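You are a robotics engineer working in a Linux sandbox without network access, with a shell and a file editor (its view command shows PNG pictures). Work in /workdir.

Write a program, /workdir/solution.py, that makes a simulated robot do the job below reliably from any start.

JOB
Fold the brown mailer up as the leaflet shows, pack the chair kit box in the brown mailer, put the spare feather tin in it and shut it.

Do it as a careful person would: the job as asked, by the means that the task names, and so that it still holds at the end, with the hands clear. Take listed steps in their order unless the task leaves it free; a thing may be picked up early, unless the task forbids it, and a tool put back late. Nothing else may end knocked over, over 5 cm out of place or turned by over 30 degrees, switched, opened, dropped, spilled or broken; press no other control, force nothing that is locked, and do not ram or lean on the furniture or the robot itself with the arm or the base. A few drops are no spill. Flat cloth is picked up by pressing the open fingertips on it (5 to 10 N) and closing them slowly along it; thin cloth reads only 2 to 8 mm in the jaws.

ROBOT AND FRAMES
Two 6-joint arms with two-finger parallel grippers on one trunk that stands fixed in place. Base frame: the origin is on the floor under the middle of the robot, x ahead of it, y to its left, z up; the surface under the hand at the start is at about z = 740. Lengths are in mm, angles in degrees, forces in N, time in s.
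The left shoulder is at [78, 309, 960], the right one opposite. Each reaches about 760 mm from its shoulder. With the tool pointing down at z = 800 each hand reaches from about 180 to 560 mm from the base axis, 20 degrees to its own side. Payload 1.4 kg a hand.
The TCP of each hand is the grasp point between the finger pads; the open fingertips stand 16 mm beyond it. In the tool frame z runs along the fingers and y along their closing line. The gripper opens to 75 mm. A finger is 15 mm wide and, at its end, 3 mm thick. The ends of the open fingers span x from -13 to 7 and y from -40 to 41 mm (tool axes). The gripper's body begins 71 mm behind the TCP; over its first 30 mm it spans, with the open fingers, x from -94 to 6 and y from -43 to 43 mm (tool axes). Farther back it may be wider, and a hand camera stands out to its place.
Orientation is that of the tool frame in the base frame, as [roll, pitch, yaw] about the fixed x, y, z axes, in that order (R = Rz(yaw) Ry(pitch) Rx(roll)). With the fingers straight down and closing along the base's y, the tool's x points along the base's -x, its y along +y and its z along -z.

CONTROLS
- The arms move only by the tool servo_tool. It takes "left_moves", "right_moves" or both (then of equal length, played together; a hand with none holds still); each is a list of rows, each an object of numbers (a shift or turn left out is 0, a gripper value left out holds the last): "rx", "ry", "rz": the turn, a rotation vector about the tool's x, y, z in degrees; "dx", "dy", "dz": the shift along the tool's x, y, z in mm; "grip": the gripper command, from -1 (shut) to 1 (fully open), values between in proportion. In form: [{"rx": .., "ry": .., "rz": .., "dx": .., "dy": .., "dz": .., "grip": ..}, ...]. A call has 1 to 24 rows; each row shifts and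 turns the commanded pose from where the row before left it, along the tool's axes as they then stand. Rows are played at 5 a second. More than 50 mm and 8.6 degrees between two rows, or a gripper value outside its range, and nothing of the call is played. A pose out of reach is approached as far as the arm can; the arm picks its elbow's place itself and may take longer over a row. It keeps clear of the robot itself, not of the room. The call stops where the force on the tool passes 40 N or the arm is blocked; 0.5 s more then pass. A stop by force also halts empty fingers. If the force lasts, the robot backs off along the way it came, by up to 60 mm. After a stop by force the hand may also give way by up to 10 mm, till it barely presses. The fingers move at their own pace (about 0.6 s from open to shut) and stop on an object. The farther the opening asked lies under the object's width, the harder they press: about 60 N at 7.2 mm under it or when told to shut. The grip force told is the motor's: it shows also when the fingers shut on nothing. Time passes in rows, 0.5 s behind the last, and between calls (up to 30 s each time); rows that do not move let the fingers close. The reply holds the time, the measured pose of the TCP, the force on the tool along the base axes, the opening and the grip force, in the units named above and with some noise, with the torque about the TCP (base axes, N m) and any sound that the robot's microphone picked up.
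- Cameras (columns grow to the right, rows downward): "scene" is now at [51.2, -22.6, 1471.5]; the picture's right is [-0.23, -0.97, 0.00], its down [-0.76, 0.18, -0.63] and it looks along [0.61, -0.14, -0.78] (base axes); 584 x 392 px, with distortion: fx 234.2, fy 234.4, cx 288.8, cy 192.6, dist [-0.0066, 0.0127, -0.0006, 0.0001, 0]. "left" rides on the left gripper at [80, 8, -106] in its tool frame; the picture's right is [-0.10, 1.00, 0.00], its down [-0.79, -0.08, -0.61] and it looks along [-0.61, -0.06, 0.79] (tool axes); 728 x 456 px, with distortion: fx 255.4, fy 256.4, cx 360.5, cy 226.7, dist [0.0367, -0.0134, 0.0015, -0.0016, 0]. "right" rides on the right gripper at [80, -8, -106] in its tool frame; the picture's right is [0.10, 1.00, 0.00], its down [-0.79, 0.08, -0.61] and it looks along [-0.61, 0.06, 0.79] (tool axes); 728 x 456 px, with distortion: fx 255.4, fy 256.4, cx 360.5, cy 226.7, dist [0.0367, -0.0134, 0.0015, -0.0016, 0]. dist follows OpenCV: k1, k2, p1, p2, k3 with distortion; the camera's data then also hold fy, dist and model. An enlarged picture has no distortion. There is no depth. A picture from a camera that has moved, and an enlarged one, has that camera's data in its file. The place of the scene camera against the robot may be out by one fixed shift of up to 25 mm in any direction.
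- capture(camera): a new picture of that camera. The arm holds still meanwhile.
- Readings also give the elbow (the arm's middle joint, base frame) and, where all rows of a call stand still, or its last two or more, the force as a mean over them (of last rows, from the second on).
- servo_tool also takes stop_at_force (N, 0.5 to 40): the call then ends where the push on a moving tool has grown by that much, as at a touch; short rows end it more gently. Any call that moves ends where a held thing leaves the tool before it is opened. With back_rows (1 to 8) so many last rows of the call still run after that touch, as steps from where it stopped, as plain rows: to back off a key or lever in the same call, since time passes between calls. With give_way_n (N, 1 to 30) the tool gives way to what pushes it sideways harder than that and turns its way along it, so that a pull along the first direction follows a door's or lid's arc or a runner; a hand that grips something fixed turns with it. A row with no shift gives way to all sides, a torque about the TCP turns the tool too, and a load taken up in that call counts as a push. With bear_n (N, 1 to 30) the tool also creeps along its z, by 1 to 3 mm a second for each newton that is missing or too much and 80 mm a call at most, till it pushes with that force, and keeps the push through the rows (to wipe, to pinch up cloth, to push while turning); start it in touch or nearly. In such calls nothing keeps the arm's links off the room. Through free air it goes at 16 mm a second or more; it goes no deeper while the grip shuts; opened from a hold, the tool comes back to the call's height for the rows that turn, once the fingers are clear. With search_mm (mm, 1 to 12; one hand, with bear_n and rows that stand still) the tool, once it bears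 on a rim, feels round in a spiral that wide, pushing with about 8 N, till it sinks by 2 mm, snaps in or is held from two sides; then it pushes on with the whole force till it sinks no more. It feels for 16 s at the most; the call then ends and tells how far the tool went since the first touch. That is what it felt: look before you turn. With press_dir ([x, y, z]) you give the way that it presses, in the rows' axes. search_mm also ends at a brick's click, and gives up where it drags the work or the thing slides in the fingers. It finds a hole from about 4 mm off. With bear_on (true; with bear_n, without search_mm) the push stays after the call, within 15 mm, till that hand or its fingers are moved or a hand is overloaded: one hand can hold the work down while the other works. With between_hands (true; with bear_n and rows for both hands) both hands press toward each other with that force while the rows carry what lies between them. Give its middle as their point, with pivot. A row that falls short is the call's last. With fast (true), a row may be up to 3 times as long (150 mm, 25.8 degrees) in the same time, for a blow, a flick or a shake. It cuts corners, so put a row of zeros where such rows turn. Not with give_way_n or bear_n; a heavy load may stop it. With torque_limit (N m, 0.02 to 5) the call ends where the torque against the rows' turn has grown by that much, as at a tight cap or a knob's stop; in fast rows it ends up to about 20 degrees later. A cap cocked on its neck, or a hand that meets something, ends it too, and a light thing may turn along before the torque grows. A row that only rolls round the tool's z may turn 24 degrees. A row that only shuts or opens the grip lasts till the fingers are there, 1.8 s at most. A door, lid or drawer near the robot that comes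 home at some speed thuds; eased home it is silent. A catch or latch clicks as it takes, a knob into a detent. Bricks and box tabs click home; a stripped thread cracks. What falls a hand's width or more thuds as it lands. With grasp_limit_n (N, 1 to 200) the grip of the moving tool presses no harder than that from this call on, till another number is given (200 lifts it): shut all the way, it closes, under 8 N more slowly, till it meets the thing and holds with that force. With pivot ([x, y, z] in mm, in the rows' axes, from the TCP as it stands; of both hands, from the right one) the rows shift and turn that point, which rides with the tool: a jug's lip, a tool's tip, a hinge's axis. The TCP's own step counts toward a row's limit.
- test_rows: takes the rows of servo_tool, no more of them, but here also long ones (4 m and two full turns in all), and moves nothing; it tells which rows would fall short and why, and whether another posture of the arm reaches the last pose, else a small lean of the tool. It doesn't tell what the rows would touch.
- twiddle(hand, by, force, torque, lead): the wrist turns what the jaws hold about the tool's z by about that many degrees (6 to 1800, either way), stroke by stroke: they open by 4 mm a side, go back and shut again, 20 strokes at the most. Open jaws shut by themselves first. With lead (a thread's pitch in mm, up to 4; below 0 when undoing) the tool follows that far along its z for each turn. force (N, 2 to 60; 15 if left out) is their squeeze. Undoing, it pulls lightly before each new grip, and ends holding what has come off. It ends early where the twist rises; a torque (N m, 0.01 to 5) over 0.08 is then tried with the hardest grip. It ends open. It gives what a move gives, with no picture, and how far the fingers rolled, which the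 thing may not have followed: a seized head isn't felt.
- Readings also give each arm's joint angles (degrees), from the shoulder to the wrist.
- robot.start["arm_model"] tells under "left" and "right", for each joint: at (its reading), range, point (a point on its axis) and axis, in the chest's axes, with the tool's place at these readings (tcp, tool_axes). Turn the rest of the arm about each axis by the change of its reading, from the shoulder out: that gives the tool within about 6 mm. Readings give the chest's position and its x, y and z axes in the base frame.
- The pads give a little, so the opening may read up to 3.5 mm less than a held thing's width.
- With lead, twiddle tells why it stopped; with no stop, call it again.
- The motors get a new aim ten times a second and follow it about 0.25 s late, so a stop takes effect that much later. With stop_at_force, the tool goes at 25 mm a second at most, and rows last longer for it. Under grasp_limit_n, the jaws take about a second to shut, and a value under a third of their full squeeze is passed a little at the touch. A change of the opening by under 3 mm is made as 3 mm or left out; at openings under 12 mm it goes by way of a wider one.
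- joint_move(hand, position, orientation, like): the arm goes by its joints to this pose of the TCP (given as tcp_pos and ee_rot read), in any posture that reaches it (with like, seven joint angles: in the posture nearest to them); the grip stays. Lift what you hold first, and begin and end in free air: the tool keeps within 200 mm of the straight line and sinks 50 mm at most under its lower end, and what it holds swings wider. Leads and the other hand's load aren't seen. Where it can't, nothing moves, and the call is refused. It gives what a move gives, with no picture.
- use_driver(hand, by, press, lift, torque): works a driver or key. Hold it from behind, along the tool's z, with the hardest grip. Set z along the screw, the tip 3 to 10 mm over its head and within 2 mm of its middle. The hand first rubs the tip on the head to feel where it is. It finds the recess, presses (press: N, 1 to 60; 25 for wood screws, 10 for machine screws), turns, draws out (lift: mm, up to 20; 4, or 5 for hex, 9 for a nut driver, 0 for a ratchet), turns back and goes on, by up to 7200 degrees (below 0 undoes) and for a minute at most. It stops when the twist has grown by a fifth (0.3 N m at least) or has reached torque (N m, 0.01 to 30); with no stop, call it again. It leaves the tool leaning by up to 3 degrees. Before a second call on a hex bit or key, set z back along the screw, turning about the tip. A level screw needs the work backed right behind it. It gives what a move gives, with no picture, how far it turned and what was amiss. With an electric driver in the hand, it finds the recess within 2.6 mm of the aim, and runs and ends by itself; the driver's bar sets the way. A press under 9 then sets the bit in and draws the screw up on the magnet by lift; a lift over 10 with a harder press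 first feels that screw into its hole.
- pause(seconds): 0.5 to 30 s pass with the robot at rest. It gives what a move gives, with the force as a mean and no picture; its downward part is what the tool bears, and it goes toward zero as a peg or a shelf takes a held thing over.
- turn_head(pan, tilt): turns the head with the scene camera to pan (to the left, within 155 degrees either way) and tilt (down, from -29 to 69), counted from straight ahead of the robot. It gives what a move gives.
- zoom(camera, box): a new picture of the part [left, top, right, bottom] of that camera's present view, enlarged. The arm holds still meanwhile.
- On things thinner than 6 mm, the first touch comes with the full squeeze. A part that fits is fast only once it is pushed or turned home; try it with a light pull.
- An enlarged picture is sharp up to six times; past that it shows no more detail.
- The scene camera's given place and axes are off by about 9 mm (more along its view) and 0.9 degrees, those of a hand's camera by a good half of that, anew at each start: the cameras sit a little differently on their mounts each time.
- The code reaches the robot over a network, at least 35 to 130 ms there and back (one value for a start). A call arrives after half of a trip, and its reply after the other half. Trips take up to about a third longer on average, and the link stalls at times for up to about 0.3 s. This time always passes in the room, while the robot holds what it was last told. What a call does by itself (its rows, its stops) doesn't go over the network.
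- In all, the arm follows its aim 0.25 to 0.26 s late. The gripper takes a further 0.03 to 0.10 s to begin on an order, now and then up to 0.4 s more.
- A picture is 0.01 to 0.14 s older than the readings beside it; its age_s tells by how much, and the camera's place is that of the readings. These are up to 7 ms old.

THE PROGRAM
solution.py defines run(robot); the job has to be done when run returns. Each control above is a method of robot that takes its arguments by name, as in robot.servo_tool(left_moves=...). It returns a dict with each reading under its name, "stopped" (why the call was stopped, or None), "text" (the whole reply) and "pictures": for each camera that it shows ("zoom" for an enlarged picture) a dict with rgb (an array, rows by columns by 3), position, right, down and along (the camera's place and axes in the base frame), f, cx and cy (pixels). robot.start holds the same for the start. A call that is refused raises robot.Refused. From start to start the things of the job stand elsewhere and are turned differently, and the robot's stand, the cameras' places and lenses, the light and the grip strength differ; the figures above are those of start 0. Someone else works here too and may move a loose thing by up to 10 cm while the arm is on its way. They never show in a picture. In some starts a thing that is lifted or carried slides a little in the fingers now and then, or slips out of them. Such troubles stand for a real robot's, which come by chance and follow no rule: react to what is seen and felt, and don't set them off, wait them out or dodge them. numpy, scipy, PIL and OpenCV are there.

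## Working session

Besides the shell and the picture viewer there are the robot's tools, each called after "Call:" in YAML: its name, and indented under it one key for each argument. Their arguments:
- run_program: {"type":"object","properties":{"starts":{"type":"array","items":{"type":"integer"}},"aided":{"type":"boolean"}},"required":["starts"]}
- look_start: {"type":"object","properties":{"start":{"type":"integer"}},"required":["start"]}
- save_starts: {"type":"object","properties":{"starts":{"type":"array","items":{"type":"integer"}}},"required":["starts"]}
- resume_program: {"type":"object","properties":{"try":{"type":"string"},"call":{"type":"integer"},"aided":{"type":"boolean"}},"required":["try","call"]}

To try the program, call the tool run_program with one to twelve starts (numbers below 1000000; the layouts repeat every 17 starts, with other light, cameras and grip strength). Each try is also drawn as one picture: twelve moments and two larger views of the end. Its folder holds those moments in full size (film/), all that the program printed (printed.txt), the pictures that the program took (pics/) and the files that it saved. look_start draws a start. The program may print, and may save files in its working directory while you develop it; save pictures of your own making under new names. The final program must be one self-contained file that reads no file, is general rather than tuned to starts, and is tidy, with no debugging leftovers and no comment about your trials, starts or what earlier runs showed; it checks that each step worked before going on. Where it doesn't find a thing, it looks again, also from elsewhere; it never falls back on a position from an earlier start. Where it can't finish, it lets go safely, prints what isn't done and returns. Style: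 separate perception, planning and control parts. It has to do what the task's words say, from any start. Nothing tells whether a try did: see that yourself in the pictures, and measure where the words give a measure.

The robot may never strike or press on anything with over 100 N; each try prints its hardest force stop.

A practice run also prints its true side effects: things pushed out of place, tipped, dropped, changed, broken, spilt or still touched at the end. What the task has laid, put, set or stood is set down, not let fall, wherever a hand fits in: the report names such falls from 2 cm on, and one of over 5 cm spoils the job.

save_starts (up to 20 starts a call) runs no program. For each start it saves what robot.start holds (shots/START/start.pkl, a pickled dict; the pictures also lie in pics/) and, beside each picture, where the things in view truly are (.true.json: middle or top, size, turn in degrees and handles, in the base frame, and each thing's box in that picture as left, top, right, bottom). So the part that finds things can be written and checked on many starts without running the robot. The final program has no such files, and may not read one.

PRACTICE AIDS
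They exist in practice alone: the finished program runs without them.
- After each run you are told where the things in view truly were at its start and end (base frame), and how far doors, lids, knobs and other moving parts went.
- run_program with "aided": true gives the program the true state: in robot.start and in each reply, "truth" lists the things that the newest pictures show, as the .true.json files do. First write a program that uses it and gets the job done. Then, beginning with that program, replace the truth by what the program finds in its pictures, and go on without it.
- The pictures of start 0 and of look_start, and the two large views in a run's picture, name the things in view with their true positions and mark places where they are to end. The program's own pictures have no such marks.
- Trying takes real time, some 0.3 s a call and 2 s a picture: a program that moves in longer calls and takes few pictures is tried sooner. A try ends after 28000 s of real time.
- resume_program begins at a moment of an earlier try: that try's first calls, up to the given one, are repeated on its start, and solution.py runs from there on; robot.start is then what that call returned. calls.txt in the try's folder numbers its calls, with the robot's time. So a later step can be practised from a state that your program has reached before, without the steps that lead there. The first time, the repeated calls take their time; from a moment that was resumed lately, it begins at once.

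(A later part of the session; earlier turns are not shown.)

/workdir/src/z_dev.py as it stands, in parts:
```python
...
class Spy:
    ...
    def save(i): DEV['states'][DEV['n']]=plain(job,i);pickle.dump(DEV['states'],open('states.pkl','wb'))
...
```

View /workdir/work/m2.png

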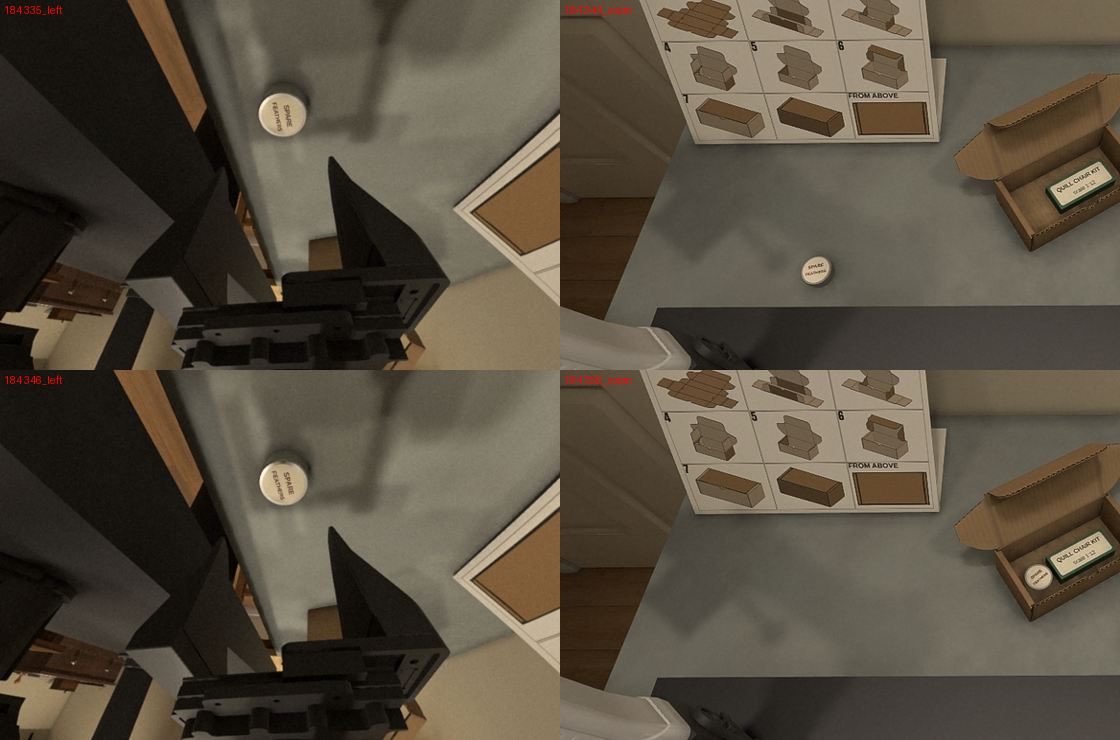

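Call:
run_program:
  starts: [194,195,196,197,198,199,200,201,202,203,204,205]

```text
start 194: the program ran to its end; ended at 832 s after 336 calls; force stops 0; side effects: none; picture: runs/136_start194/film.png
truly, at the start (base frame, mm): brown mailer middle [408.0, -96.0, 741.0], turned -89.0 degrees; chair kit box middle [422.0, 315.0, 751.0], turned 169.0 degrees; brown mailer inside top [412.0, -96.0, 743.0], turned -89.0 degrees; spare feather tin middle [489.0, 209.0, 749.0], turned 166.0 degrees; brown mailer front wall middle [325.0, -97.0, 741.0], turned to 0.0 degrees (shut 90.0, open 0.0); brown mailer left inner wall middle [407.0, 111.0, 741.0], turned to -0.0 degrees (shut 90.0, open 0.0); brown mailer left wall top middle [407.0, 76.0, 741.0], turned to -0.0 degrees (shut 90.0, open 0.0); brown mailer right front ear middle [327.0, -220.0, 741.0], turned to -0.0 degrees (shut 90.0, open 0.0); brown mailer left outer wall middle [407.0, 40.0, 741.0], turned to -0.0 degrees (shut 90.0, open 0.0); brown mailer left front ear middle [325.0, 26.0, 741.0], turned to -0.0 degrees (shut 90.0, open 0.0); brown mailer right outer wall middle [410.0, -232.0, 741.0], turned to -0.0 degrees (shut 90.0, open 0.0); brown mailer right wall top middle [410.0, -268.0, 741.0], turned to -0.0 degrees (shut 90.0, open 0.0); brown mailer back wall middle [493.0, -95.0, 741.0], turned to -0.0 degrees (shut 90.0, open 0.0); brown mailer left back ear middle [490.0, 27.0, 741.0], turned to 0.0 degrees (shut 90.0, open 0.0); brown mailer right back ear middle [492.0, -218.0, 741.0], turned to 0.0 degrees (shut 90.0, open 0.0); brown mailer right inner wall middle [410.0, -303.0, 741.0], turned to -0.0 degrees (shut 90.0, open 0.0)
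truly, at the end (base frame, mm): brown mailer middle [358.0, -68.0, 741.0], turned -74.0 degrees; spare feather tin middle [340.0, -15.0, 752.0], turned 150.0 degrees; brown mailer right wall top middle [385.0, -164.0, 807.0], turned to 90.2 degrees (shut 90.0, open 0.0); brown mailer right outer wall middle [386.0, -167.0, 774.0], turned to 89.6 degrees (shut 90.0, open 0.0); brown mailer right inner wall middle [384.0, -160.0, 775.0], turned to 89.2 degrees (shut 90.0, open 0.0)
truly, parts that move: brown mailer front wall turns from 90 (shut) to 0 (open) degrees: 0 at the start, 0 to 132 on the way, 89.2 at the end; brown mailer left inner wall turns from 90 (shut) to 0 (open) degrees: -0 at the start, -0 to 110.4 on the way, 88.3 at the end; brown mailer left wall top turns from 90 (shut) to 0 (open) degrees: -0 at the start, -0.1 to 99.1 on the way, 91.1 at the end; brown mailer right front ear turns from 90 (shut) to 0 (open) degrees: -0 at the start, -0.1 to 148.5 on the way, 89.4 at the end; brown mailer left outer wall turns from 90 (shut) to 0 (open) degrees: -0 at the start, -0.1 to 90.4 on the way, 89.6 at the end; brown mailer left front ear turns from 90 (shut) to 0 (open) degrees: -0 at the start, -0 to 147.4 on the way, 89.4 at the end; brown mailer right outer wall turns from 90 (shut) to 0 (open) degrees: -0 at the start, -0.4 to 90.4 on the way, 89.6 at the end; brown mailer right wall top turns from 90 (shut) to 0 (open) degrees: -0 at the start, -0 to 98 on the way, 90.2 at the end
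The mailer is folded, packed and shut.

start 195: the program ran to its end; ended at 874 s after 349 calls; force stops 0; side effects: none; picture: runs/136_start195/film.png
truly, at the start (base frame, mm): brown mailer middle [416.0, -217.0, 741.0], turned -58.0 degrees; chair kit box middle [488.0, 302.0, 751.0], turned 97.0 degrees; brown mailer inside top [419.0, -215.0, 743.0], turned -58.0 degrees; spare feather tin middle [362.0, 133.0, 749.0], turned -175.0 degrees; brown mailer front wall middle [345.0, -261.0, 741.0], turned to 0.0 degrees (shut 90.0, open 0.0); brown mailer left front ear middle [281.0, -157.0, 741.0], turned to -0.0 degrees (shut 90.0, open 0.0); brown mailer left outer wall middle [343.0, -102.0, 741.0], turned to -0.0 degrees (shut 90.0, open 0.0); brown mailer left wall top middle [324.0, -71.0, 741.0], turned to -0.0 degrees (shut 90.0, open 0.0); brown mailer back wall middle [487.0, -172.0, 741.0], turned to -0.0 degrees (shut 90.0, open 0.0); brown mailer left back ear middle [420.0, -69.0, 741.0], turned to 0.0 degrees (shut 90.0, open 0.0); brown mailer left inner wall middle [305.0, -42.0, 741.0], turned to -0.0 degrees (shut 90.0, open 0.0); brown mailer right front ear middle [412.0, -364.0, 741.0], turned to -0.0 degrees (shut 90.0, open 0.0); brown mailer right outer wall middle [489.0, -332.0, 741.0], turned to -0.0 degrees (shut 90.0, open 0.0); brown mailer left lid wing middle [495.0, -30.0, 741.0], turned to 0.0 degrees (shut 90.0, open 0.0); brown mailer lid middle [557.0, -128.0, 741.0], turned to -0.0 degrees (shut 90.0, open 0.0); brown mailer right back ear middle [551.0, -276.0, 741.0], turned to 0.0 degrees (shut 90.0, open 0.0)
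truly, at the end (base frame, mm): brown mailer middle [365.0, -74.0, 741.0], turned -75.0 degrees; spare feather tin middle [350.0, -23.0, 752.0], turned 170.0 degrees; brown mailer right wall top middle [391.0, -171.0, 807.0], turned to 90.2 degrees (shut 90.0, open 0.0); brown mailer right outer wall middle [392.0, -174.0, 774.0], turned to 89.6 degrees (shut 90.0, open 0.0); brown mailer right inner wall middle [390.0, -167.0, 775.0], turned to 89.2 degrees (shut 90.0, open 0.0)
truly, parts that move: brown mailer front wall turns from 90 (shut) to 0 (open) degrees: 0 at the start, 0 to 131 on the way, 89.2 at the end; brown mailer left front ear turns from 90 (shut) to 0 (open) degrees: -0 at the start, -0.1 to 147.7 on the way, 89.4 at the end; brown mailer left outer wall turns from 90 (shut) to 0 (open) degrees: -0 at the start, -0.1 to 90.5 on the way, 89.6 at the end; brown mailer left wall top turns from 90 (shut) to 0 (open) degrees: -0 at the start, -0 to 100.2 on the way, 84.2 at the end; brown mailer back wall turns from 90 (shut) to 0 (open) degrees: -0 at the start, -0.1 to 159.4 on the way, 91.2 at the end; brown mailer left back ear turns from 90 (shut) to 0 (open) degrees: 0 at the start, -66.3 to 147.3 on the way, 89.5 at the end; brown mailer left inner wall turns from 90 (shut) to 0 (open) degrees: -0 at the start, -0 to 110.6 on the way, 95.1 at the end; brown mailer right front ear turns from 90 (shut) to 0 (open) degrees: -0 at the start, -0 to 150 on the way, 89.4 at the end
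The mailer is folded, packed and shut.

start 196: the program ran to its end; ended at 890 s after 366 calls; force stops 1, the hardest at 40 N; side effects: none; picture: runs/136_start196/film.png
truly, at the start (base frame, mm): brown mailer middle [445.0, -173.0, 741.0], turned -97.0 degrees; chair kit box middle [432.0, 157.0, 751.0], turned 117.0 degrees; brown mailer inside top [449.0, -173.0, 743.0], turned -97.0 degrees; spare feather tin middle [301.0, 21.0, 749.0], turned 55.0 degrees; brown mailer front wall middle [362.0, -162.0, 741.0], turned to 0.0 degrees (shut 90.0, open 0.0); brown mailer right front ear middle [348.0, -284.0, 741.0], turned to -0.0 degrees (shut 90.0, open 0.0); brown mailer right outer wall middle [428.0, -308.0, 741.0], turned to -0.0 degrees (shut 90.0, open 0.0); brown mailer right wall top middle [423.0, -343.0, 741.0], turned to -0.0 degrees (shut 90.0, open 0.0); brown mailer left front ear middle [379.0, -41.0, 741.0], turned to -0.0 degrees (shut 90.0, open 0.0); brown mailer right inner wall middle [419.0, -378.0, 741.0], turned to -0.0 degrees (shut 90.0, open 0.0); brown mailer right back ear middle [511.0, -305.0, 741.0], turned to 0.0 degrees (shut 90.0, open 0.0); brown mailer back wall middle [529.0, -184.0, 741.0], turned to -0.0 degrees (shut 90.0, open 0.0); brown mailer left outer wall middle [463.0, -38.0, 741.0], turned to -0.0 degrees (shut 90.0, open 0.0); brown mailer left wall top middle [467.0, -2.0, 741.0], turned to -0.0 degrees (shut 90.0, open 0.0); brown mailer left back ear middle [543.0, -62.0, 741.0], turned to 0.0 degrees (shut 90.0, open 0.0); brown mailer right lid wing middle [595.0, -309.0, 741.0], turned to 0.0 degrees (shut 90.0, open 0.0)
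truly, at the end (base frame, mm): brown mailer middle [352.0, -70.0, 741.0], turned -72.0 degrees; spare feather tin middle [334.0, -17.0, 752.0], turned 42.0 degrees; brown mailer right wall top middle [382.0, -165.0, 807.0], turned to 90.4 degrees (shut 90.0, open 0.0)
truly, parts that move: brown mailer front wall turns from 90 (shut) to 0 (open) degrees: 0 at the start, 0 to 132 on the way, 89.2 at the end; brown mailer right front ear turns from 90 (shut) to 0 (open) degrees: -0 at the start, -0.1 to 149.7 on the way, 89.4 at the end; brown mailer right outer wall turns from 90 (shut) to 0 (open) degrees: -0 at the start, -0 to 90.4 on the way, 89.6 at the end; brown mailer right wall top turns from 90 (shut) to 0 (open) degrees: -0 at the start, -0.1 to 97.9 on the way, 90.4 at the end; brown mailer left front ear turns from 90 (shut) to 0 (open) degrees: -0 at the start, -0 to 150.9 on the way, 89.4 at the end; brown mailer right inner wall turns from 90 (shut) to 0 (open) degrees: -0 at the start, -0.1 to 110 on the way, 88.9 at the end; brown mailer right back ear turns from 90 (shut) to 0 (open) degrees: 0 at the start, -71.6 to 153.5 on the way, 89.4 at the end; brown mailer back wall turns from 90 (shut) to 0 (open) degrees: -0 at the start, -0.2 to 160.7 on the way, 91.2 at the end
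Trouble in the step "fold the front wall up": the right hand was stopped: stopped in row 4 (right hand): the force on the tool passed its limit at 40 N (the readings are from after the stop); the commanded pose is now the measured one
The mailer is folded, packed and shut.

start 197: the program ran to its end; ended at 958 s after 394 calls; force stops 0; side effects: none; picture: runs/136_start197/film.png
truly, at the start (base frame, mm): brown mailer middle [395.0, -289.0, 741.0], turned -76.0 degrees; chair kit box middle [488.0, 100.0, 751.0], turned 144.0 degrees; brown mailer inside top [399.0, -288.0, 743.0], turned -76.0 degrees; spare feather tin middle [385.0, 109.0, 749.0], turned 115.0 degrees; brown mailer front wall middle [314.0, -310.0, 741.0], turned to 0.0 degrees (shut 90.0, open 0.0); brown mailer back wall middle [476.0, -269.0, 741.0], turned to -0.0 degrees (shut 90.0, open 0.0); brown mailer left outer wall middle [361.0, -158.0, 741.0], turned to -0.0 degrees (shut 90.0, open 0.0); brown mailer left front ear middle [285.0, -191.0, 741.0], turned to -0.0 degrees (shut 90.0, open 0.0); brown mailer left back ear middle [444.0, -150.0, 741.0], turned to 0.0 degrees (shut 90.0, open 0.0); brown mailer left wall top middle [352.0, -123.0, 741.0], turned to -0.0 degrees (shut 90.0, open 0.0); brown mailer right front ear middle [345.0, -429.0, 741.0], turned to -0.0 degrees (shut 90.0, open 0.0); brown mailer right outer wall middle [429.0, -421.0, 741.0], turned to -0.0 degrees (shut 90.0, open 0.0); brown mailer right back ear middle [505.0, -388.0, 741.0], turned to 0.0 degrees (shut 90.0, open 0.0); brown mailer left inner wall middle [344.0, -89.0, 741.0], turned to -0.0 degrees (shut 90.0, open 0.0); brown mailer lid middle [556.0, -248.0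, 741.0], turned to -0.0 degrees (shut 90.0, open 0.0); brown mailer right wall top middle [438.0, -456.0, 741.0], turned to -0.0 degrees (shut 90.0, open 0.0)
truly, at the end (base frame, mm): brown mailer middle [370.0, -78.0, 741.0], turned -75.0 degrees; spare feather tin middle [353.0, -24.0, 752.0], turned 99.0 degrees; brown mailer right wall top middle [397.0, -174.0, 806.0], turned to 90.7 degrees (shut 90.0, open 0.0); brown mailer right outer wall middle [397.0, -177.0, 774.0], turned to 89.6 degrees (shut 90.0, open 0.0); brown mailer right inner wall middle [396.0, -171.0, 775.0], turned to 88.6 degrees (shut 90.0, open 0.0); brown mailer right lid wing middle [395.0, -162.0, 781.0], turned to 99.7 degrees (shut 90.0, open 0.0)
truly, parts that move: brown mailer front wall turns from 90 (shut) to 0 (open) degrees: 0 at the start, -0.3 to 130.4 on the way, 89.2 at the end; brown mailer back wall turns from 90 (shut) to 0 (open) degrees: -0 at the start, -0.2 to 159 on the way, 91.2 at the end; brown mailer left outer wall turns from 90 (shut) to 0 (open) degrees: -0 at the start, -0.1 to 90.4 on the way, 89.6 at the end; brown mailer left front ear turns from 90 (shut) to 0 (open) degrees: -0 at the start, -0 to 149.7 on the way, 89.4 at the end; brown mailer left back ear turns from 90 (shut) to 0 (open) degrees: 0 at the start, -64.9 to 144 on the way, 89.5 at the end; brown mailer left wall top turns from 90 (shut) to 0 (open) degrees: -0 at the start, -0.1 to 99.4 on the way, 89.6 at the end; brown mailer right front ear turns from 90 (shut) to 0 (open) degrees: -0 at the start, -0 to 151.4 on the way, 89.4 at the end; brown mailer right outer wall turns from 90 (shut) to 0 (open) degrees: -0 at the start, -0 to 90.4 on the way, 89.6 at the end
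The mailer is folded, packed and shut.

start 198: the program ran to its end; ended at 1001 s after 429 calls; force stops 0; side effects: none; picture: runs/136_start198/film.png
truly, at the start (base frame, mm): brown mailer middle [262.0, -311.0, 741.0], turned -87.0 degrees; chair kit box middle [356.0, 214.0, 751.0], turned 178.0 degrees; brown mailer inside top [266.0, -310.0, 743.0], turned -87.0 degrees; spare feather tin middle [349.0, -27.0, 749.0], turned 124.0 degrees; brown mailer right outer wall middle [269.0, -446.0, 741.0], turned to -0.0 degrees (shut 90.0, open 0.0); brown mailer right back ear middle [350.0, -429.0, 741.0], turned to 0.0 degrees (shut 90.0, open 0.0); brown mailer right wall top middle [270.0, -482.0, 741.0], turned to -0.0 degrees (shut 90.0, open 0.0); brown mailer back wall middle [346.0, -307.0, 741.0], turned to -0.0 degrees (shut 90.0, open 0.0); brown mailer right front ear middle [185.0, -437.0, 741.0], turned to -0.0 degrees (shut 90.0, open 0.0); brown mailer right inner wall middle [272.0, -517.0, 741.0], turned to -0.0 degrees (shut 90.0, open 0.0); brown mailer front wall middle [178.0, -315.0, 741.0], turned to 0.0 degrees (shut 90.0, open 0.0); brown mailer right lid wing middle [434.0, -418.0, 741.0], turned to 0.0 degrees (shut 90.0, open 0.0); brown mailer lid middle [428.0, -303.0, 741.0], turned to -0.0 degrees (shut 90.0, open 0.0); mailer leaflet middle [539.0, 155.0, 873.0], turned -90.0 degrees; brown mailer left back ear middle [339.0, -184.0, 741.0], turned to 0.0 degrees (shut 90.0, open 0.0); brown mailer left outer wall middle [256.0, -175.0, 741.0], turned to -0.0 degrees (shut 90.0, open 0.0)
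truly, at the end (base frame, mm): brown mailer middle [346.0, -66.0, 741.0], turned -73.0 degrees; spare feather tin middle [326.0, -15.0, 752.0], turned 141.0 degrees; brown mailer right wall top middle [376.0, -162.0, 806.0], turned to 90.8 degrees (shut 90.0, open 0.0)
truly, parts that move: brown mailer right outer wall turns from 90 (shut) to 0 (open) degrees: -0 at the start, -0 to 90.4 on the way, 89.6 at the end; brown mailer right back ear turns from 90 (shut) to 0 (open) degrees: 0 at the start, -70.6 to 150.5 on the way, 89.4 at the end; brown mailer right wall top turns from 90 (shut) to 0 (open) degrees: -0 at the start, -0 to 97.9 on the way, 90.8 at the end; brown mailer back wall turns from 90 (shut) to 0 (open) degrees: -0 at the start, -0.1 to 160.4 on the way, 91.2 at the end; brown mailer right front ear turns from 90 (shut) to 0 (open) degrees: -0 at the start, -0 to 150.4 on the way, 89.4 at the end; brown mailer right inner wall turns from 90 (shut) to 0 (open) degrees: -0 at the start, -0 to 109.9 on the way, 88.5 at the end; brown mailer front wall turns from 90 (shut) to 0 (open) degrees: 0 at the start, 0 to 131 on the way, 89.2 at the end; brown mailer right lid wing turns from 90 (shut) to 0 (open) degrees: 0 at the start, 0 to 172 on the way, 99.8 at the end
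The mailer is folded, packed and shut.

start 199: the program ran to its end; ended at 918 s after 379 calls; force stops 0; side effects: none; picture: runs/136_start199/film.png
truly, at the start (base frame, mm): brown mailer middle [329.0, -244.0, 741.0], turned -91.0 degrees; chair kit box middle [233.0, 151.0, 751.0], turned 85.0 degrees; brown mailer inside top [333.0, -244.0, 743.0], turned -91.0 degrees; spare feather tin middle [364.0, 66.0, 749.0], turned -46.0 degrees; brown mailer front wall middle [245.0, -243.0, 741.0], turned to 0.0 degrees (shut 90.0, open 0.0); brown mailer back wall middle [413.0, -246.0, 741.0], turned to -0.0 degrees (shut 90.0, open 0.0); brown mailer left outer wall middle [331.0, -108.0, 741.0], turned to -0.0 degrees (shut 90.0, open 0.0); brown mailer left front ear middle [249.0, -120.0, 741.0], turned to -0.0 degrees (shut 90.0, open 0.0); brown mailer left back ear middle [414.0, -123.0, 741.0], turned to 0.0 degrees (shut 90.0, open 0.0); brown mailer right outer wall middle [327.0, -380.0, 741.0], turned to -0.0 degrees (shut 90.0, open 0.0); brown mailer right front ear middle [245.0, -366.0, 741.0], turned to -0.0 degrees (shut 90.0, open 0.0); brown mailer left wall top middle [332.0, -72.0, 741.0], turned to -0.0 degrees (shut 90.0, open 0.0); brown mailer right back ear middle [410.0, -368.0, 741.0], turned to 0.0 degrees (shut 90.0, open 0.0); brown mailer lid middle [496.0, -247.0, 741.0], turned to -0.0 degrees (shut 90.0, open 0.0); brown mailer right wall top middle [326.0, -416.0, 741.0], turned to -0.0 degrees (shut 90.0, open 0.0); brown mailer left inner wall middle [333.0, -38.0, 741.0], turned to -0.0 degrees (shut 90.0, open 0.0)
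truly, at the end (base frame, mm): brown mailer middle [361.0, -71.0, 741.0], turned -72.0 degrees; spare feather tin middle [342.0, -19.0, 752.0], turned -59.0 degrees; brown mailer right wall top middle [392.0, -166.0, 806.0], turned to 91.1 degrees (shut 90.0, open 0.0); brown mailer right outer wall middle [393.0, -169.0, 774.0], turned to 89.6 degrees (shut 90.0, open 0.0)
truly, parts that move: brown mailer front wall turns from 90 (shut) to 0 (open) degrees: 0 at the start, 0 to 132.6 on the way, 89.2 at the end; brown mailer back wall turns from 90 (shut) to 0 (open) degrees: -0 at the start, -0.2 to 160.5 on the way, 91.2 at the end; brown mailer left outer wall turns from 90 (shut) to 0 (open) degrees: -0 at the start, -0.1 to 90.4 on the way, 89.6 at the end; brown mailer left front ear turns from 90 (shut) to 0 (open) degrees: -0 at the start, -0 to 152.6 on the way, 89.4 at the end; brown mailer left back ear turns from 90 (shut) to 0 (open) degrees: 0 at the start, -71.1 to 145.8 on the way, 89.4 at the end; brown mailer right outer wall turns from 90 (shut) to 0 (open) degrees: -0 at the start, -0 to 90.4 on the way, 89.6 at the end; brown mailer right front ear turns from 90 (shut) to 0 (open) degrees: -0 at the start, -0 to 149.7 on the way, 89.4 at the end; brown mailer left wall top turns from 90 (shut) to 0 (open) degrees: -0 at the start, -0.1 to 99.4 on the way, 93 at the end
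The mailer is folded, packed and shut.

start 200: the program ran to its end; ended at 920 s after 379 calls; force stops 1, the hardest at 40 N; side effects: none; picture: runs/136_start200/film.png
truly, at the start (base frame, mm): brown mailer middle [357.0, -107.0, 741.0], turned -42.0 degrees; chair kit box middle [374.0, 287.0, 751.0], turned 113.0 degrees; brown mailer inside top [360.0, -104.0, 743.0], turned -42.0 degrees; spare feather tin middle [321.0, 175.0, 749.0], turned -100.0 degrees; brown mailer left outer wall middle [256.0, -16.0, 741.0], turned to -0.0 degrees (shut 90.0, open 0.0); brown mailer back wall middle [414.0, -44.0, 741.0], turned to -0.0 degrees (shut 90.0, open 0.0); brown mailer front wall middle [301.0, -169.0, 741.0], turned to 0.0 degrees (shut 90.0, open 0.0); brown mailer left back ear middle [322.0, 37.0, 741.0], turned to 0.0 degrees (shut 90.0, open 0.0); brown mailer left front ear middle [211.0, -86.0, 741.0], turned to -0.0 degrees (shut 90.0, open 0.0); brown mailer left wall top middle [230.0, 8.0, 741.0], turned to -0.0 degrees (shut 90.0, open 0.0); brown mailer left inner wall middle [204.0, 32.0, 741.0], turned to -0.0 degrees (shut 90.0, open 0.0); brown mailer lid middle [469.0, 17.0, 741.0], turned to -0.0 degrees (shut 90.0, open 0.0); brown mailer left lid wing middle [383.0, 94.0, 741.0], turned to 0.0 degrees (shut 90.0, open 0.0); brown mailer right outer wall middle [458.0, -198.0, 741.0], turned to -0.0 degrees (shut 90.0, open 0.0); brown mailer right back ear middle [504.0, -127.0, 741.0], turned to 0.0 degrees (shut 90.0, open 0.0); brown mailer right front ear middle [393.0, -250.0, 741.0], turned to -0.0 degrees (shut 90.0, open 0.0)
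truly, at the end (base frame, mm): brown mailer middle [350.0, -69.0, 741.0], turned -73.0 degrees; spare feather tin middle [334.0, -19.0, 752.0], turned -54.0 degrees; brown mailer right wall top middle [379.0, -165.0, 806.0], turned to 91.1 degrees (shut 90.0, open 0.0); brown mailer right outer wall middle [380.0, -168.0, 774.0], turned to 89.6 degrees (shut 90.0, open 0.0)
truly, parts that move: brown mailer left outer wall turns from 90 (shut) to 0 (open) degrees: -0 at the start, -0.1 to 90.4 on the way, 89.6 at the end; brown mailer back wall turns from 90 (shut) to 0 (open) degrees: -0 at the start, -0.1 to 160.5 on the way, 91.2 at the end; brown mailer front wall turns from 90 (shut) to 0 (open) degrees: 0 at the start, 0 to 130.7 on the way, 89.2 at the end; brown mailer left back ear turns from 90 (shut) to 0 (open) degrees: 0 at the start, -70.7 to 149.9 on the way, 89.5 at the end; brown mailer left front ear turns from 90 (shut) to 0 (open) degrees: -0 at the start, -0 to 147.8 on the way, 89.4 at the end; brown mailer left wall top turns from 90 (shut) to 0 (open) degrees: -0 at the start, -0.1 to 99.3 on the way, 89.2 at the end; brown mailer left inner wall turns from 90 (shut) to 0 (open) degrees: -0 at the start, -0.1 to 110.3 on the way, 90.1 at the end; brown mailer lid turns from 90 (shut) to 0 (open) degrees: -0 at the start, -48.9 to 91.5 on the way, 91.5 at the end
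Trouble in the step "fold the front wall up": the right hand was stopped: stopped in row 4 (right hand): the force on the tool passed its limit at 40 N (the readings are from after the stop); the commanded pose is now the measured one
The mailer is folded, packed and shut.

start 201: the program ran to its end; ended at 827 s after 329 calls; force stops 0; side effects: none; picture: runs/136_start201/film.png
truly, at the start (base frame, mm): brown mailer middle [326.0, -97.0, 741.0], turned -95.0 degrees; chair kit box middle [296.0, 391.0, 751.0], turned -1.0 degrees; brown mailer inside top [330.0, -97.0, 743.0], turned -95.0 degrees; spare feather tin middle [230.0, 296.0, 749.0], turned -84.0 degrees; brown mailer front wall middle [242.0, -90.0, 741.0], turned to 0.0 degrees (shut 90.0, open 0.0); brown mailer left inner wall middle [342.0, 110.0, 741.0], turned to -0.0 degrees (shut 90.0, open 0.0); brown mailer left front ear middle [253.0, 32.0, 741.0], turned to -0.0 degrees (shut 90.0, open 0.0); brown mailer left wall top middle [339.0, 75.0, 741.0], turned to -0.0 degrees (shut 90.0, open 0.0); brown mailer left outer wall middle [336.0, 39.0, 741.0], turned to -0.0 degrees (shut 90.0, open 0.0); brown mailer back wall middle [410.0, -103.0, 741.0], turned to -0.0 degrees (shut 90.0, open 0.0); mailer leaflet middle [561.0, 343.0, 873.0], turned -90.0 degrees; brown mailer right front ear middle [234.0, -212.0, 741.0], turned to -0.0 degrees (shut 90.0, open 0.0); brown mailer left back ear middle [418.0, 19.0, 741.0], turned to 0.0 degrees (shut 90.0, open 0.0); brown mailer right outer wall middle [315.0, -232.0, 741.0], turned to -0.0 degrees (shut 90.0, open 0.0); brown mailer right back ear middle [398.0, -225.0, 741.0], turned to 0.0 degrees (shut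 90.0, open 0.0); brown mailer right wall top middle [312.0, -268.0, 741.0], turned to -0.0 degrees (shut 90.0, open 0.0)
truly, at the end (base frame, mm): brown mailer middle [359.0, -67.0, 741.0], turned -73.0 degrees; spare feather tin middle [341.0, -14.0, 752.0], turned -67.0 degrees; mailer leaflet middle [561.0, 343.0, 873.0], turned -90.0 degrees; brown mailer right wall top middle [389.0, -163.0, 807.0], turned to 86.5 degrees (shut 90.0, open 0.0)
truly, parts that move: brown mailer front wall turns from 90 (shut) to 0 (open) degrees: 0 at the start, 0 to 131.2 on the way, 89.2 at the end; brown mailer left inner wall turns from 90 (shut) to 0 (open) degrees: -0 at the start, -0 to 109.6 on the way, 87.6 at the end; brown mailer left front ear turns from 90 (shut) to 0 (open) degrees: -0 at the start, -0 to 150.1 on the way, 89.4 at the end; brown mailer left wall top turns from 90 (shut) to 0 (open) degrees: -0 at the start, -0 to 99.3 on the way, 91.8 at the end; brown mailer left outer wall turns from 90 (shut) to 0 (open) degrees: -0 at the start, -0.1 to 90.4 on the way, 89.6 at the end; brown mailer back wall turns from 90 (shut) to 0 (open) degrees: -0 at the start, -0.2 to 159.7 on the way, 91.2 at the end; brown mailer right front ear turns from 90 (shut) to 0 (open) degrees: -0 at the start, -0 to 152 on the way, 89.4 at the end; brown mailer left back ear turns from 90 (shut) to 0 (open) degrees: 0 at the start, -67.2 to 147.4 on the way, 89.5 at the end
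The mailer is folded, packed and shut.

start 202: the program ran to its end; ended at 948 s after 401 calls; force stops 0; side effects: none; picture: runs/136_start202/film.png
truly, at the start (base frame, mm): brown mailer middle [264.0, -251.0, 741.0], turned -67.0 degrees; chair kit box middle [335.0, 213.0, 751.0], turned 108.0 degrees; brown mailer inside top [268.0, -250.0, 743.0], turned -67.0 degrees; spare feather tin middle [201.0, 95.0, 749.0], turned -12.0 degrees; brown mailer back wall middle [341.0, -218.0, 741.0], turned to -0.0 degrees (shut 90.0, open 0.0); brown mailer right back ear middle [389.0, -331.0, 741.0], turned to 0.0 degrees (shut 90.0, open 0.0); brown mailer front wall middle [187.0, -284.0, 741.0], turned to 0.0 degrees (shut 90.0, open 0.0); brown mailer right outer wall middle [318.0, -376.0, 741.0], turned to -0.0 degrees (shut 90.0, open 0.0); brown mailer lid middle [417.0, -185.0, 741.0], turned to -0.0 degrees (shut 90.0, open 0.0); brown mailer left inner wall middle [182.0, -61.0, 741.0], turned to -0.0 degrees (shut 90.0, open 0.0); brown mailer left back ear middle [291.0, -106.0, 741.0], turned to 0.0 degrees (shut 90.0, open 0.0); brown mailer left lid wing middle [370.0, -79.0, 741.0], turned to 0.0 degrees (shut 90.0, open 0.0); brown mailer left wall top middle [196.0, -93.0, 741.0], turned to -0.0 degrees (shut 90.0, open 0.0); brown mailer right front ear middle [237.0, -396.0, 741.0], turned to -0.0 degrees (shut 90.0, open 0.0); brown mailer left outer wall middle [210.0, -126.0, 741.0], turned to -0.0 degrees (shut 90.0, open 0.0); brown mailer right wall top middle [333.0, -409.0, 741.0], turned to -0.0 degrees (shut 90.0, open 0.0)
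truly, at the end (base frame, mm): brown mailer middle [367.0, -72.0, 741.0], turned -75.0 degrees; chair kit box middle [373.0, -97.0, 754.0], turned 105.0 degrees; spare feather tin middle [351.0, -21.0, 752.0], turned -59.0 degrees; brown mailer right wall top middle [393.0, -169.0, 806.0], turned to 91.2 degrees (shut 90.0, open 0.0)
truly, parts that move: brown mailer back wall turns from 90 (shut) to 0 (open) degrees: -0 at the start, -0.1 to 160.5 on the way, 91.2 at the end; brown mailer right back ear turns from 90 (shut) to 0 (open) degrees: 0 at the start, -71.1 to 146.9 on the way, 89.4 at the end; brown mailer front wall turns from 90 (shut) to 0 (open) degrees: 0 at the start, 0 to 132.7 on the way, 89.2 at the end; brown mailer right outer wall turns from 90 (shut) to 0 (open) degrees: -0 at the start, -0 to 90.4 on the way, 89.6 at the end; brown mailer lid turns from 90 (shut) to 0 (open) degrees: -0 at the start, -44.4 to 91.5 on the way, 91.5 at the end; brown mailer left inner wall turns from 90 (shut) to 0 (open) degrees: -0 at the start, -0 to 104.5 on the way, 85.7 at the end; brown mailer left back ear turns from 90 (shut) to 0 (open) degrees: 0 at the start, -71.1 to 143 on the way, 89.5 at the end; brown mailer left lid wing turns from 90 (shut) to 0 (open) degrees: 0 at the start, -1 to 172 on the way, 99.8 at the end
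The mailer is folded, packed and shut.

start 203: the program ran to its end; ended at 901 s after 368 calls; force stops 0; side effects: none; picture: runs/136_start203/film.png
truly, at the start (base frame, mm): brown mailer middle [348.0, -336.0, 741.0], turned -46.0 degrees; chair kit box middle [364.0, 134.0, 751.0], turned -43.0 degrees; brown mailer inside top [351.0, -334.0, 743.0], turned -46.0 degrees; spare feather tin middle [375.0, 30.0, 749.0], turned -55.0 degrees; brown mailer front wall middle [287.0, -394.0, 741.0], turned to 0.0 degrees (shut 90.0, open 0.0); brown mailer right front ear middle [372.0, -482.0, 741.0], turned to -0.0 degrees (shut 90.0, open 0.0); brown mailer right outer wall middle [441.0, -435.0, 741.0], turned to -0.0 degrees (shut 90.0, open 0.0); brown mailer back wall middle [409.0, -278.0, 741.0], turned to -0.0 degrees (shut 90.0, open 0.0); brown mailer right back ear middle [492.0, -368.0, 741.0], turned to 0.0 degrees (shut 90.0, open 0.0); brown mailer left front ear middle [203.0, -304.0, 741.0], turned to -0.0 degrees (shut 90.0, open 0.0); brown mailer right wall top middle [466.0, -461.0, 741.0], turned to -0.0 degrees (shut 90.0, open 0.0); brown mailer left outer wall middle [254.0, -238.0, 741.0], turned to -0.0 degrees (shut 90.0, open 0.0); brown mailer left back ear middle [323.0, -191.0, 741.0], turned to 0.0 degrees (shut 90.0, open 0.0); brown mailer right inner wall middle [490.0, -486.0, 741.0], turned to -0.0 degrees (shut 90.0, open 0.0); brown mailer left wall top middle [229.0, -212.0, 741.0], turned to -0.0 degrees (shut 90.0, open 0.0); brown mailer lid middle [468.0, -222.0, 741.0], turned to -0.0 degrees (shut 90.0, open 0.0)
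truly, at the end (base frame, mm): brown mailer middle [362.0, -70.0, 741.0], turned -72.0 degrees; chair kit box middle [368.0, -91.0, 754.0], turned -73.0 degrees; spare feather tin middle [345.0, -17.0, 752.0], turned -38.0 degrees; brown mailer right front ear middle [365.0, -174.0, 773.0], turned to 89.4 degrees (shut 90.0, open 0.0); brown mailer right wall top middle [393.0, -165.0, 807.0], turned to 89.7 degrees (shut 90.0, open 0.0); brown mailer right outer wall middle [394.0, -168.0, 774.0], turned to 89.6 degrees (shut 90.0, open 0.0); brown mailer right inner wall middle [392.0, -161.0, 775.0], turned to 89.7 degrees (shut 90.0, open 0.0)
truly, parts that move: brown mailer front wall turns from 90 (shut) to 0 (open) degrees: 0 at the start, 0 to 136.1 on the way, 89.2 at the end; brown mailer right front ear turns from 90 (shut) to 0 (open) degrees: -0 at the start, -2.1 to 149 on the way, 89.4 at the end; brown mailer right outer wall turns from 90 (shut) to 0 (open) degrees: -0 at the start, -0 to 90.4 on the way, 89.6 at the end; brown mailer back wall turns from 90 (shut) to 0 (open) degrees: -0 at the start, -0.1 to 160 on the way, 91.2 at the end; brown mailer right back ear turns from 90 (shut) to 0 (open) degrees: 0 at the start, -69.3 to 155.5 on the way, 89.4 at the end; brown mailer left front ear turns from 90 (shut) to 0 (open) degrees: -0 at the start, -2.1 to 145.8 on the way, 89.4 at the end; brown mailer right wall top turns from 90 (shut) to 0 (open) degrees: -0 at the start, -0.1 to 97.8 on the way, 89.7 at the end; brown mailer left outer wall turns from 90 (shut) to 0 (open) degrees: -0 at the start, -0.1 to 90.4 on the way, 89.6 at the end
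The mailer is folded, packed and shut.

start 204: the program ran to its end; ended at 783 s after 323 calls; force stops 0; side effects: none; picture: runs/136_start204/film.png
truly, at the start (base frame, mm): brown mailer middle [408.0, -193.0, 741.0], turned -100.0 degrees; chair kit box middle [512.0, 184.0, 751.0], turned -18.0 degrees; brown mailer inside top [412.0, -193.0, 743.0], turned -100.0 degrees; spare feather tin middle [347.0, 88.0, 749.0], turned -21.0 degrees; brown mailer front wall middle [326.0, -178.0, 741.0], turned to 0.0 degrees (shut 90.0, open 0.0); brown mailer right front ear middle [306.0, -299.0, 741.0], turned to -0.0 degrees (shut 90.0, open 0.0); brown mailer right outer wall middle [384.0, -327.0, 741.0], turned to -0.0 degrees (shut 90.0, open 0.0); brown mailer right wall top middle [378.0, -362.0, 741.0], turned to -0.0 degrees (shut 90.0, open 0.0); brown mailer left front ear middle [349.0, -58.0, 741.0], turned to -0.0 degrees (shut 90.0, open 0.0); brown mailer back wall middle [491.0, -208.0, 741.0], turned to -0.0 degrees (shut 90.0, open 0.0); brown mailer right back ear middle [468.0, -328.0, 741.0], turned to 0.0 degrees (shut 90.0, open 0.0); brown mailer left outer wall middle [433.0, -59.0, 741.0], turned to -0.0 degrees (shut 90.0, open 0.0); brown mailer right inner wall middle [372.0, -396.0, 741.0], turned to -0.0 degrees (shut 90.0, open 0.0); brown mailer left wall top middle [439.0, -24.0, 741.0], turned to -0.0 degrees (shut 90.0, open 0.0); brown mailer left back ear middle [511.0, -87.0, 741.0], turned to 0.0 degrees (shut 90.0, open 0.0); brown mailer lid middle [572.0, -222.0, 741.0], turned to -0.0 degrees (shut 90.0, open 0.0)
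truly, at the end (base frame, mm): brown mailer middle [357.0, -85.0, 741.0], turned -60.0 degrees; chair kit box middle [368.0, -105.0, 754.0], turned -59.0 degrees; brown mailer inside top [360.0, -83.0, 743.0], turned -60.0 degrees; spare feather tin middle [363.0, 254.0, 762.0], turned -57.0 degrees
truly, parts that move: brown mailer front wall turns from 90 (shut) to 0 (open) degrees: 0 at the start, 0 to 130.9 on the way, 89.4 at the end; brown mailer right front ear turns from 90 (shut) to 0 (open) degrees: -0 at the start, -0.1 to 150.7 on the way, 89.4 at the end; brown mailer right outer wall turns from 90 (shut) to 0 (open) degrees: -0 at the start, -0 to 90.4 on the way, 89.6 at the end; brown mailer right wall top turns from 90 (shut) to 0 (open) degrees: -0 at the start, -0.1 to 97.8 on the way, 92.5 at the end; brown mailer left front ear turns from 90 (shut) to 0 (open) degrees: -0 at the start, -0 to 151.1 on the way, 89.4 at the end; brown mailer back wall turns from 90 (shut) to 0 (open) degrees: -0 at the start, -0.1 to 160.5 on the way, 89.1 at the end; brown mailer right back ear turns from 90 (shut) to 0 (open) degrees: 0 at the start, -70.9 to 150.6 on the way, 89.4 at the end; brown mailer left outer wall turns from 90 (shut) to 0 (open) degrees: -0 at the start, -0.1 to 90.4 on the way, 89.6 at the end
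Trouble in the step "pack the tin": the tin is not in the fingers
Trouble in the step "pack the tin": the tin is not where it was
Trouble in the step "pack the tin": the tin is not in the fingers
Trouble in the step "pack the tin": the tin is not where it was
Trouble in the step "pack the tin": the tin is not in the fingers
Not done: pack the tin; fold the left wing in; fold the right wing in; shut the lid

start 205: the program ran to its end; ended at 871 s after 364 calls; force stops 0; side effects: none; picture: runs/136_start205/film.png
truly, at the start (base frame, mm): brown mailer middle [457.0, -191.0, 741.0], turned -156.0 degrees; chair kit box middle [481.0, 236.0, 751.0], turned 123.0 degrees; brown mailer inside top [458.0, -195.0, 743.0], turned -156.0 degrees; spare feather tin middle [430.0, 114.0, 749.0], turned -138.0 degrees; brown mailer right front ear middle [311.0, -166.0, 741.0], turned to -0.0 degrees (shut 90.0, open 0.0); brown mailer right outer wall middle [332.0, -247.0, 741.0], turned to -0.0 degrees (shut 90.0, open 0.0); brown mailer right wall top middle [300.0, -261.0, 741.0], turned to -0.0 degrees (shut 90.0, open 0.0); brown mailer front wall middle [422.0, -115.0, 741.0], turned to 0.0 degrees (shut 90.0, open 0.0); brown mailer right inner wall middle [268.0, -276.0, 741.0], turned to -0.0 degrees (shut 90.0, open 0.0); brown mailer right back ear middle [378.0, -317.0, 741.0], turned to 0.0 degrees (shut 90.0, open 0.0); brown mailer back wall middle [491.0, -268.0, 741.0], turned to -0.0 degrees (shut 90.0, open 0.0); brown mailer right lid wing middle [419.0, -390.0, 741.0], turned to 0.0 degrees (shut 90.0, open 0.0); brown mailer left front ear middle [535.0, -66.0, 741.0], turned to -0.0 degrees (shut 90.0, open 0.0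); brown mailer lid middle [525.0, -343.0, 741.0], turned to -0.0 degrees (shut 90.0, open 0.0); brown mailer left outer wall middle [581.0, -135.0, 741.0], turned to -0.0 degrees (shut 90.0, open 0.0); brown mailer left back ear middle [602.0, -216.0, 741.0], turned to 0.0 degrees (shut 90.0, open 0.0)
truly, at the end (base frame, mm): brown mailer middle [364.0, -75.0, 741.0], turned -75.0 degrees; spare feather tin middle [347.0, -25.0, 752.0], turned -153.0 degrees; brown mailer right wall top middle [390.0, -171.0, 807.0], turned to 89.2 degrees (shut 90.0, open 0.0)
truly, parts that move: brown mailer right front ear turns from 90 (shut) to 0 (open) degrees: -0 at the start, -4.6 to 150.8 on the way, 89.4 at the end; brown mailer right outer wall turns from 90 (shut) to 0 (open) degrees: -0 at the start, -0 to 90.4 on the way, 89.6 at the end; brown mailer right wall top turns from 90 (shut) to 0 (open) degrees: -0 at the start, -0.1 to 97.9 on the way, 89.2 at the end; brown mailer front wall turns from 90 (shut) to 0 (open) degrees: 0 at the start, 0 to 137.1 on the way, 89.2 at the end; brown mailer right inner wall turns from 90 (shut) to 0 (open) degrees: -0 at the start, -0.1 to 110.6 on the way, 90 at the end; brown mailer right back ear turns from 90 (shut) to 0 (open) degrees: 0 at the start, -69.1 to 151.9 on the way, 89.4 at the end; brown mailer back wall turns from 90 (shut) to 0 (open) degrees: -0 at the start, -0.1 to 160.1 on the way, 91.2 at the end; brown mailer right lid wing turns from 90 (shut) to 0 (open) degrees: 0 at the start, 0 to 171.6 on the way, 99.4 at the end
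The mailer is folded, packed and shut.
```

```bash
cd /workdir; ls runs/136_start204/pics | grep png | tail -40 | tr '\n' ' '; sed -n 240,323p runs/136_start204/calls.txt | tr '\n' ';'
```

```text
216_zoom.png 222_zoom.png 227_zoom.png 243_zoom.png 248_zoom.png 249_zoom.png 251_zoom.png 255_zoom.png 262_zoom.png 269_zoom.png 271_zoom.png 277_zoom.png 295_zoom.png 304_zoom.png 308_zoom.png 312_zoom.png 313_zoom.png 315_left.png 327_zoom.png 328_zoom.png 330_left.png 334_zoom.png 337_zoom.png 338_zoom.png 340_left.png 342_zoom.png 344_zoom.png 345_zoom.png 347_left.png 351_zoom.png 354_zoom.png 355_zoom.png 357_left.png 359_zoom.png 361_zoom.png 362_zoom.png 364_left.png 368_zoom.png 370_zoom.png 371_zoom.png 240 574.4 s servo_tool;241 575.8 s servo_tool;242 579.1 s servo_tool;243 580.5 s servo_tool;244 581.9 s servo_tool;245 582.7 s joint_move;246 584.0 s servo_tool;247 587.8 s servo_tool;248 590.4 s pause;249 592.4 s servo_tool;250 596.9 s servo_tool;251 597.0 s zoom;252 603.6 s servo_tool;253 604.8 s servo_tool;254 607.8 s servo_tool;255 612.2 s servo_tool;256 616.8 s pause;257 618.6 s servo_tool;258 620.1 s servo_tool;259 621.3 s servo_tool;260 621.4 s zoom;261 627.9 s servo_tool;262 631.6 s servo_tool;263 631.8 s zoom;264 636.6 s servo_tool;265 637.5 s joint_move;266 640.5 s servo_tool;267 640.6 s zoom;268 641.6 s zoom;269 645.9 s servo_tool;270 646.2 s capture;271 647.8 s servo_tool;272 651.6 s servo_tool;273 657.1 s servo_tool;274 662.5 s servo_tool;275 663.9 s servo_tool;276 665.3 s servo_tool;277 667.1 s servo_tool;278 672.1 s servo_tool;279 674.3 s servo_tool;280 678.4 s servo_tool;281 678.5 s zoom;282 679.4 s zoom;283 686.6 s servo_tool;284 686.8 s capture;285 688.4 s servo_tool;286 694.8 s servo_tool;287 697.4 s servo_tool;288 697.5 s zoom;289 702.9 s servo_tool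;290 703.0 s zoom;291 704.9 s zoom;292 711.8 s servo_tool;293 711.9 s capture;294 714.5 s servo_tool;295 714.6 s zoom;296 719.8 s servo_tool;297 719.9 s zoom;298 721.6 s zoom;299 727.8 s servo_tool;300 727.9 s capture;301 729.5 s servo_tool;302 735.1 s servo_tool;303 737.9 s servo_tool;304 738.0 s zoom;305 742.9 s servo_tool;306 743.0 s zoom;307 744.7 s zoom;308 750.9 s servo_tool;309 751.0 s capture;310 753.6 s servo_tool;311 753.7 s zoom;312 758.6 s servo_tool;313 758.7 s zoom;314 760.4 s zoom;315 766.3 s servo_tool;316 766.4 s capture;317 768.0 s servo_tool;318 773.7 s servo_tool;319 776.5 s servo_tool;320 776.6 s zoom;321 781.5 s servo_tool;322 781.5 s zoom;323 783.2 s zoom;
```

View /workdir/runs/136_start204/film.png

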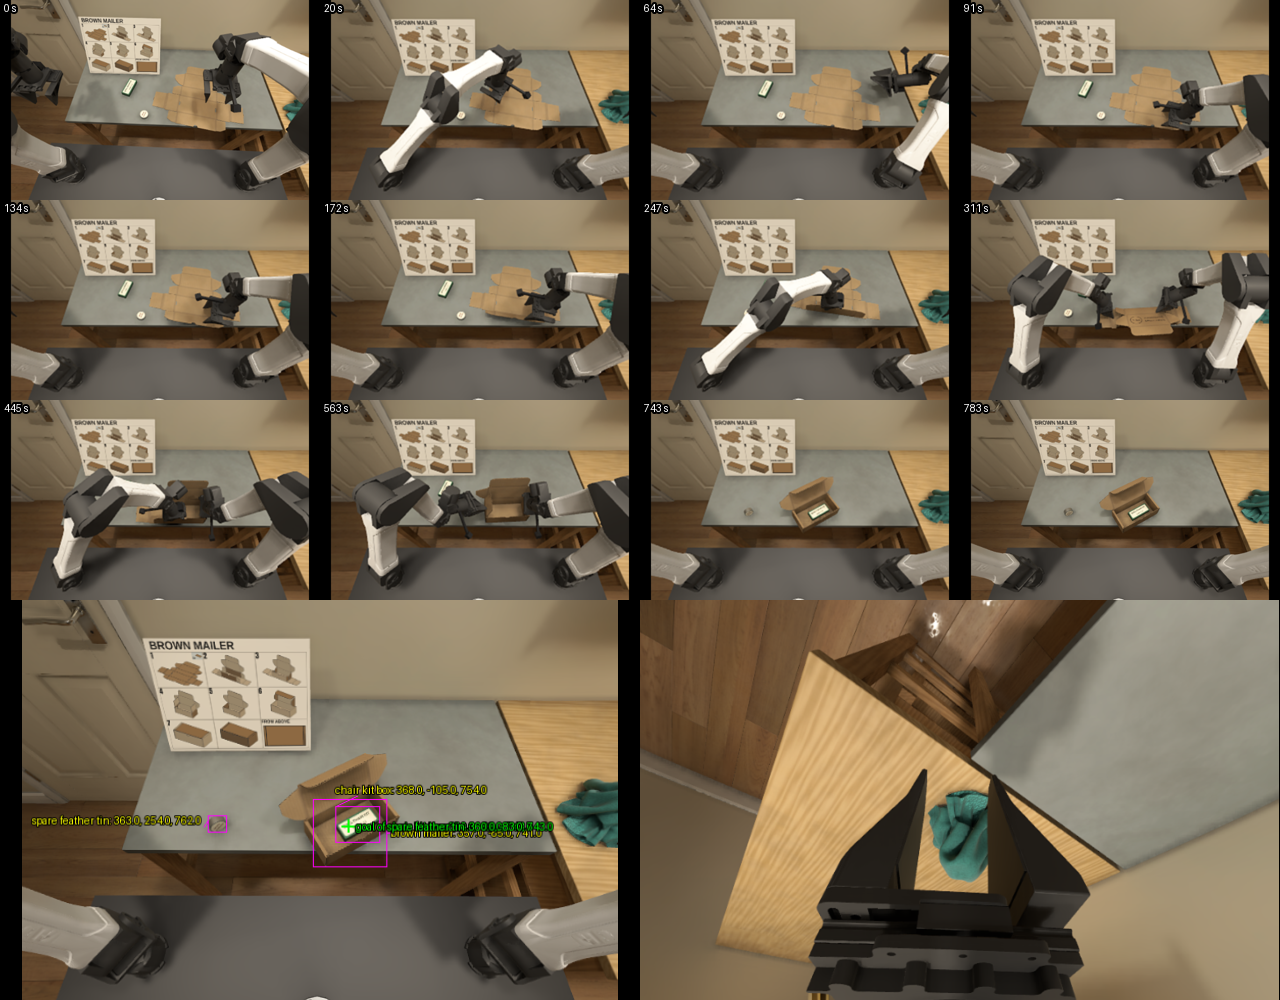

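```bash
cd /workdir; cat > work/tiles.py <<'P'
import sys
from PIL import Image, ImageDraw
d,fs=sys.argv[1],sys.argv[2:]
W,H=440,290;n=3
o=Image.new('RGB',(W*n,H*((len(fs)+n-1)//n)))
for i,f in enumerate(fs):
    im=Image.open(f'/workdir/runs/{d}/pics/{f}.png').convert('RGB').resize((W,H));ImageDraw.Draw(im).text((4,4),f,fill=(255,0,0));o.paste(im,(W*(i%n),H*(i//n)))
o.save('/workdir/work/m2.png')
P
python work/tiles.py 136_start204 313_zoom 328_zoom 330_left 338_zoom 340_left 345_zoom 347_left 357_left 371_zoom
```

```text
(no output)
```

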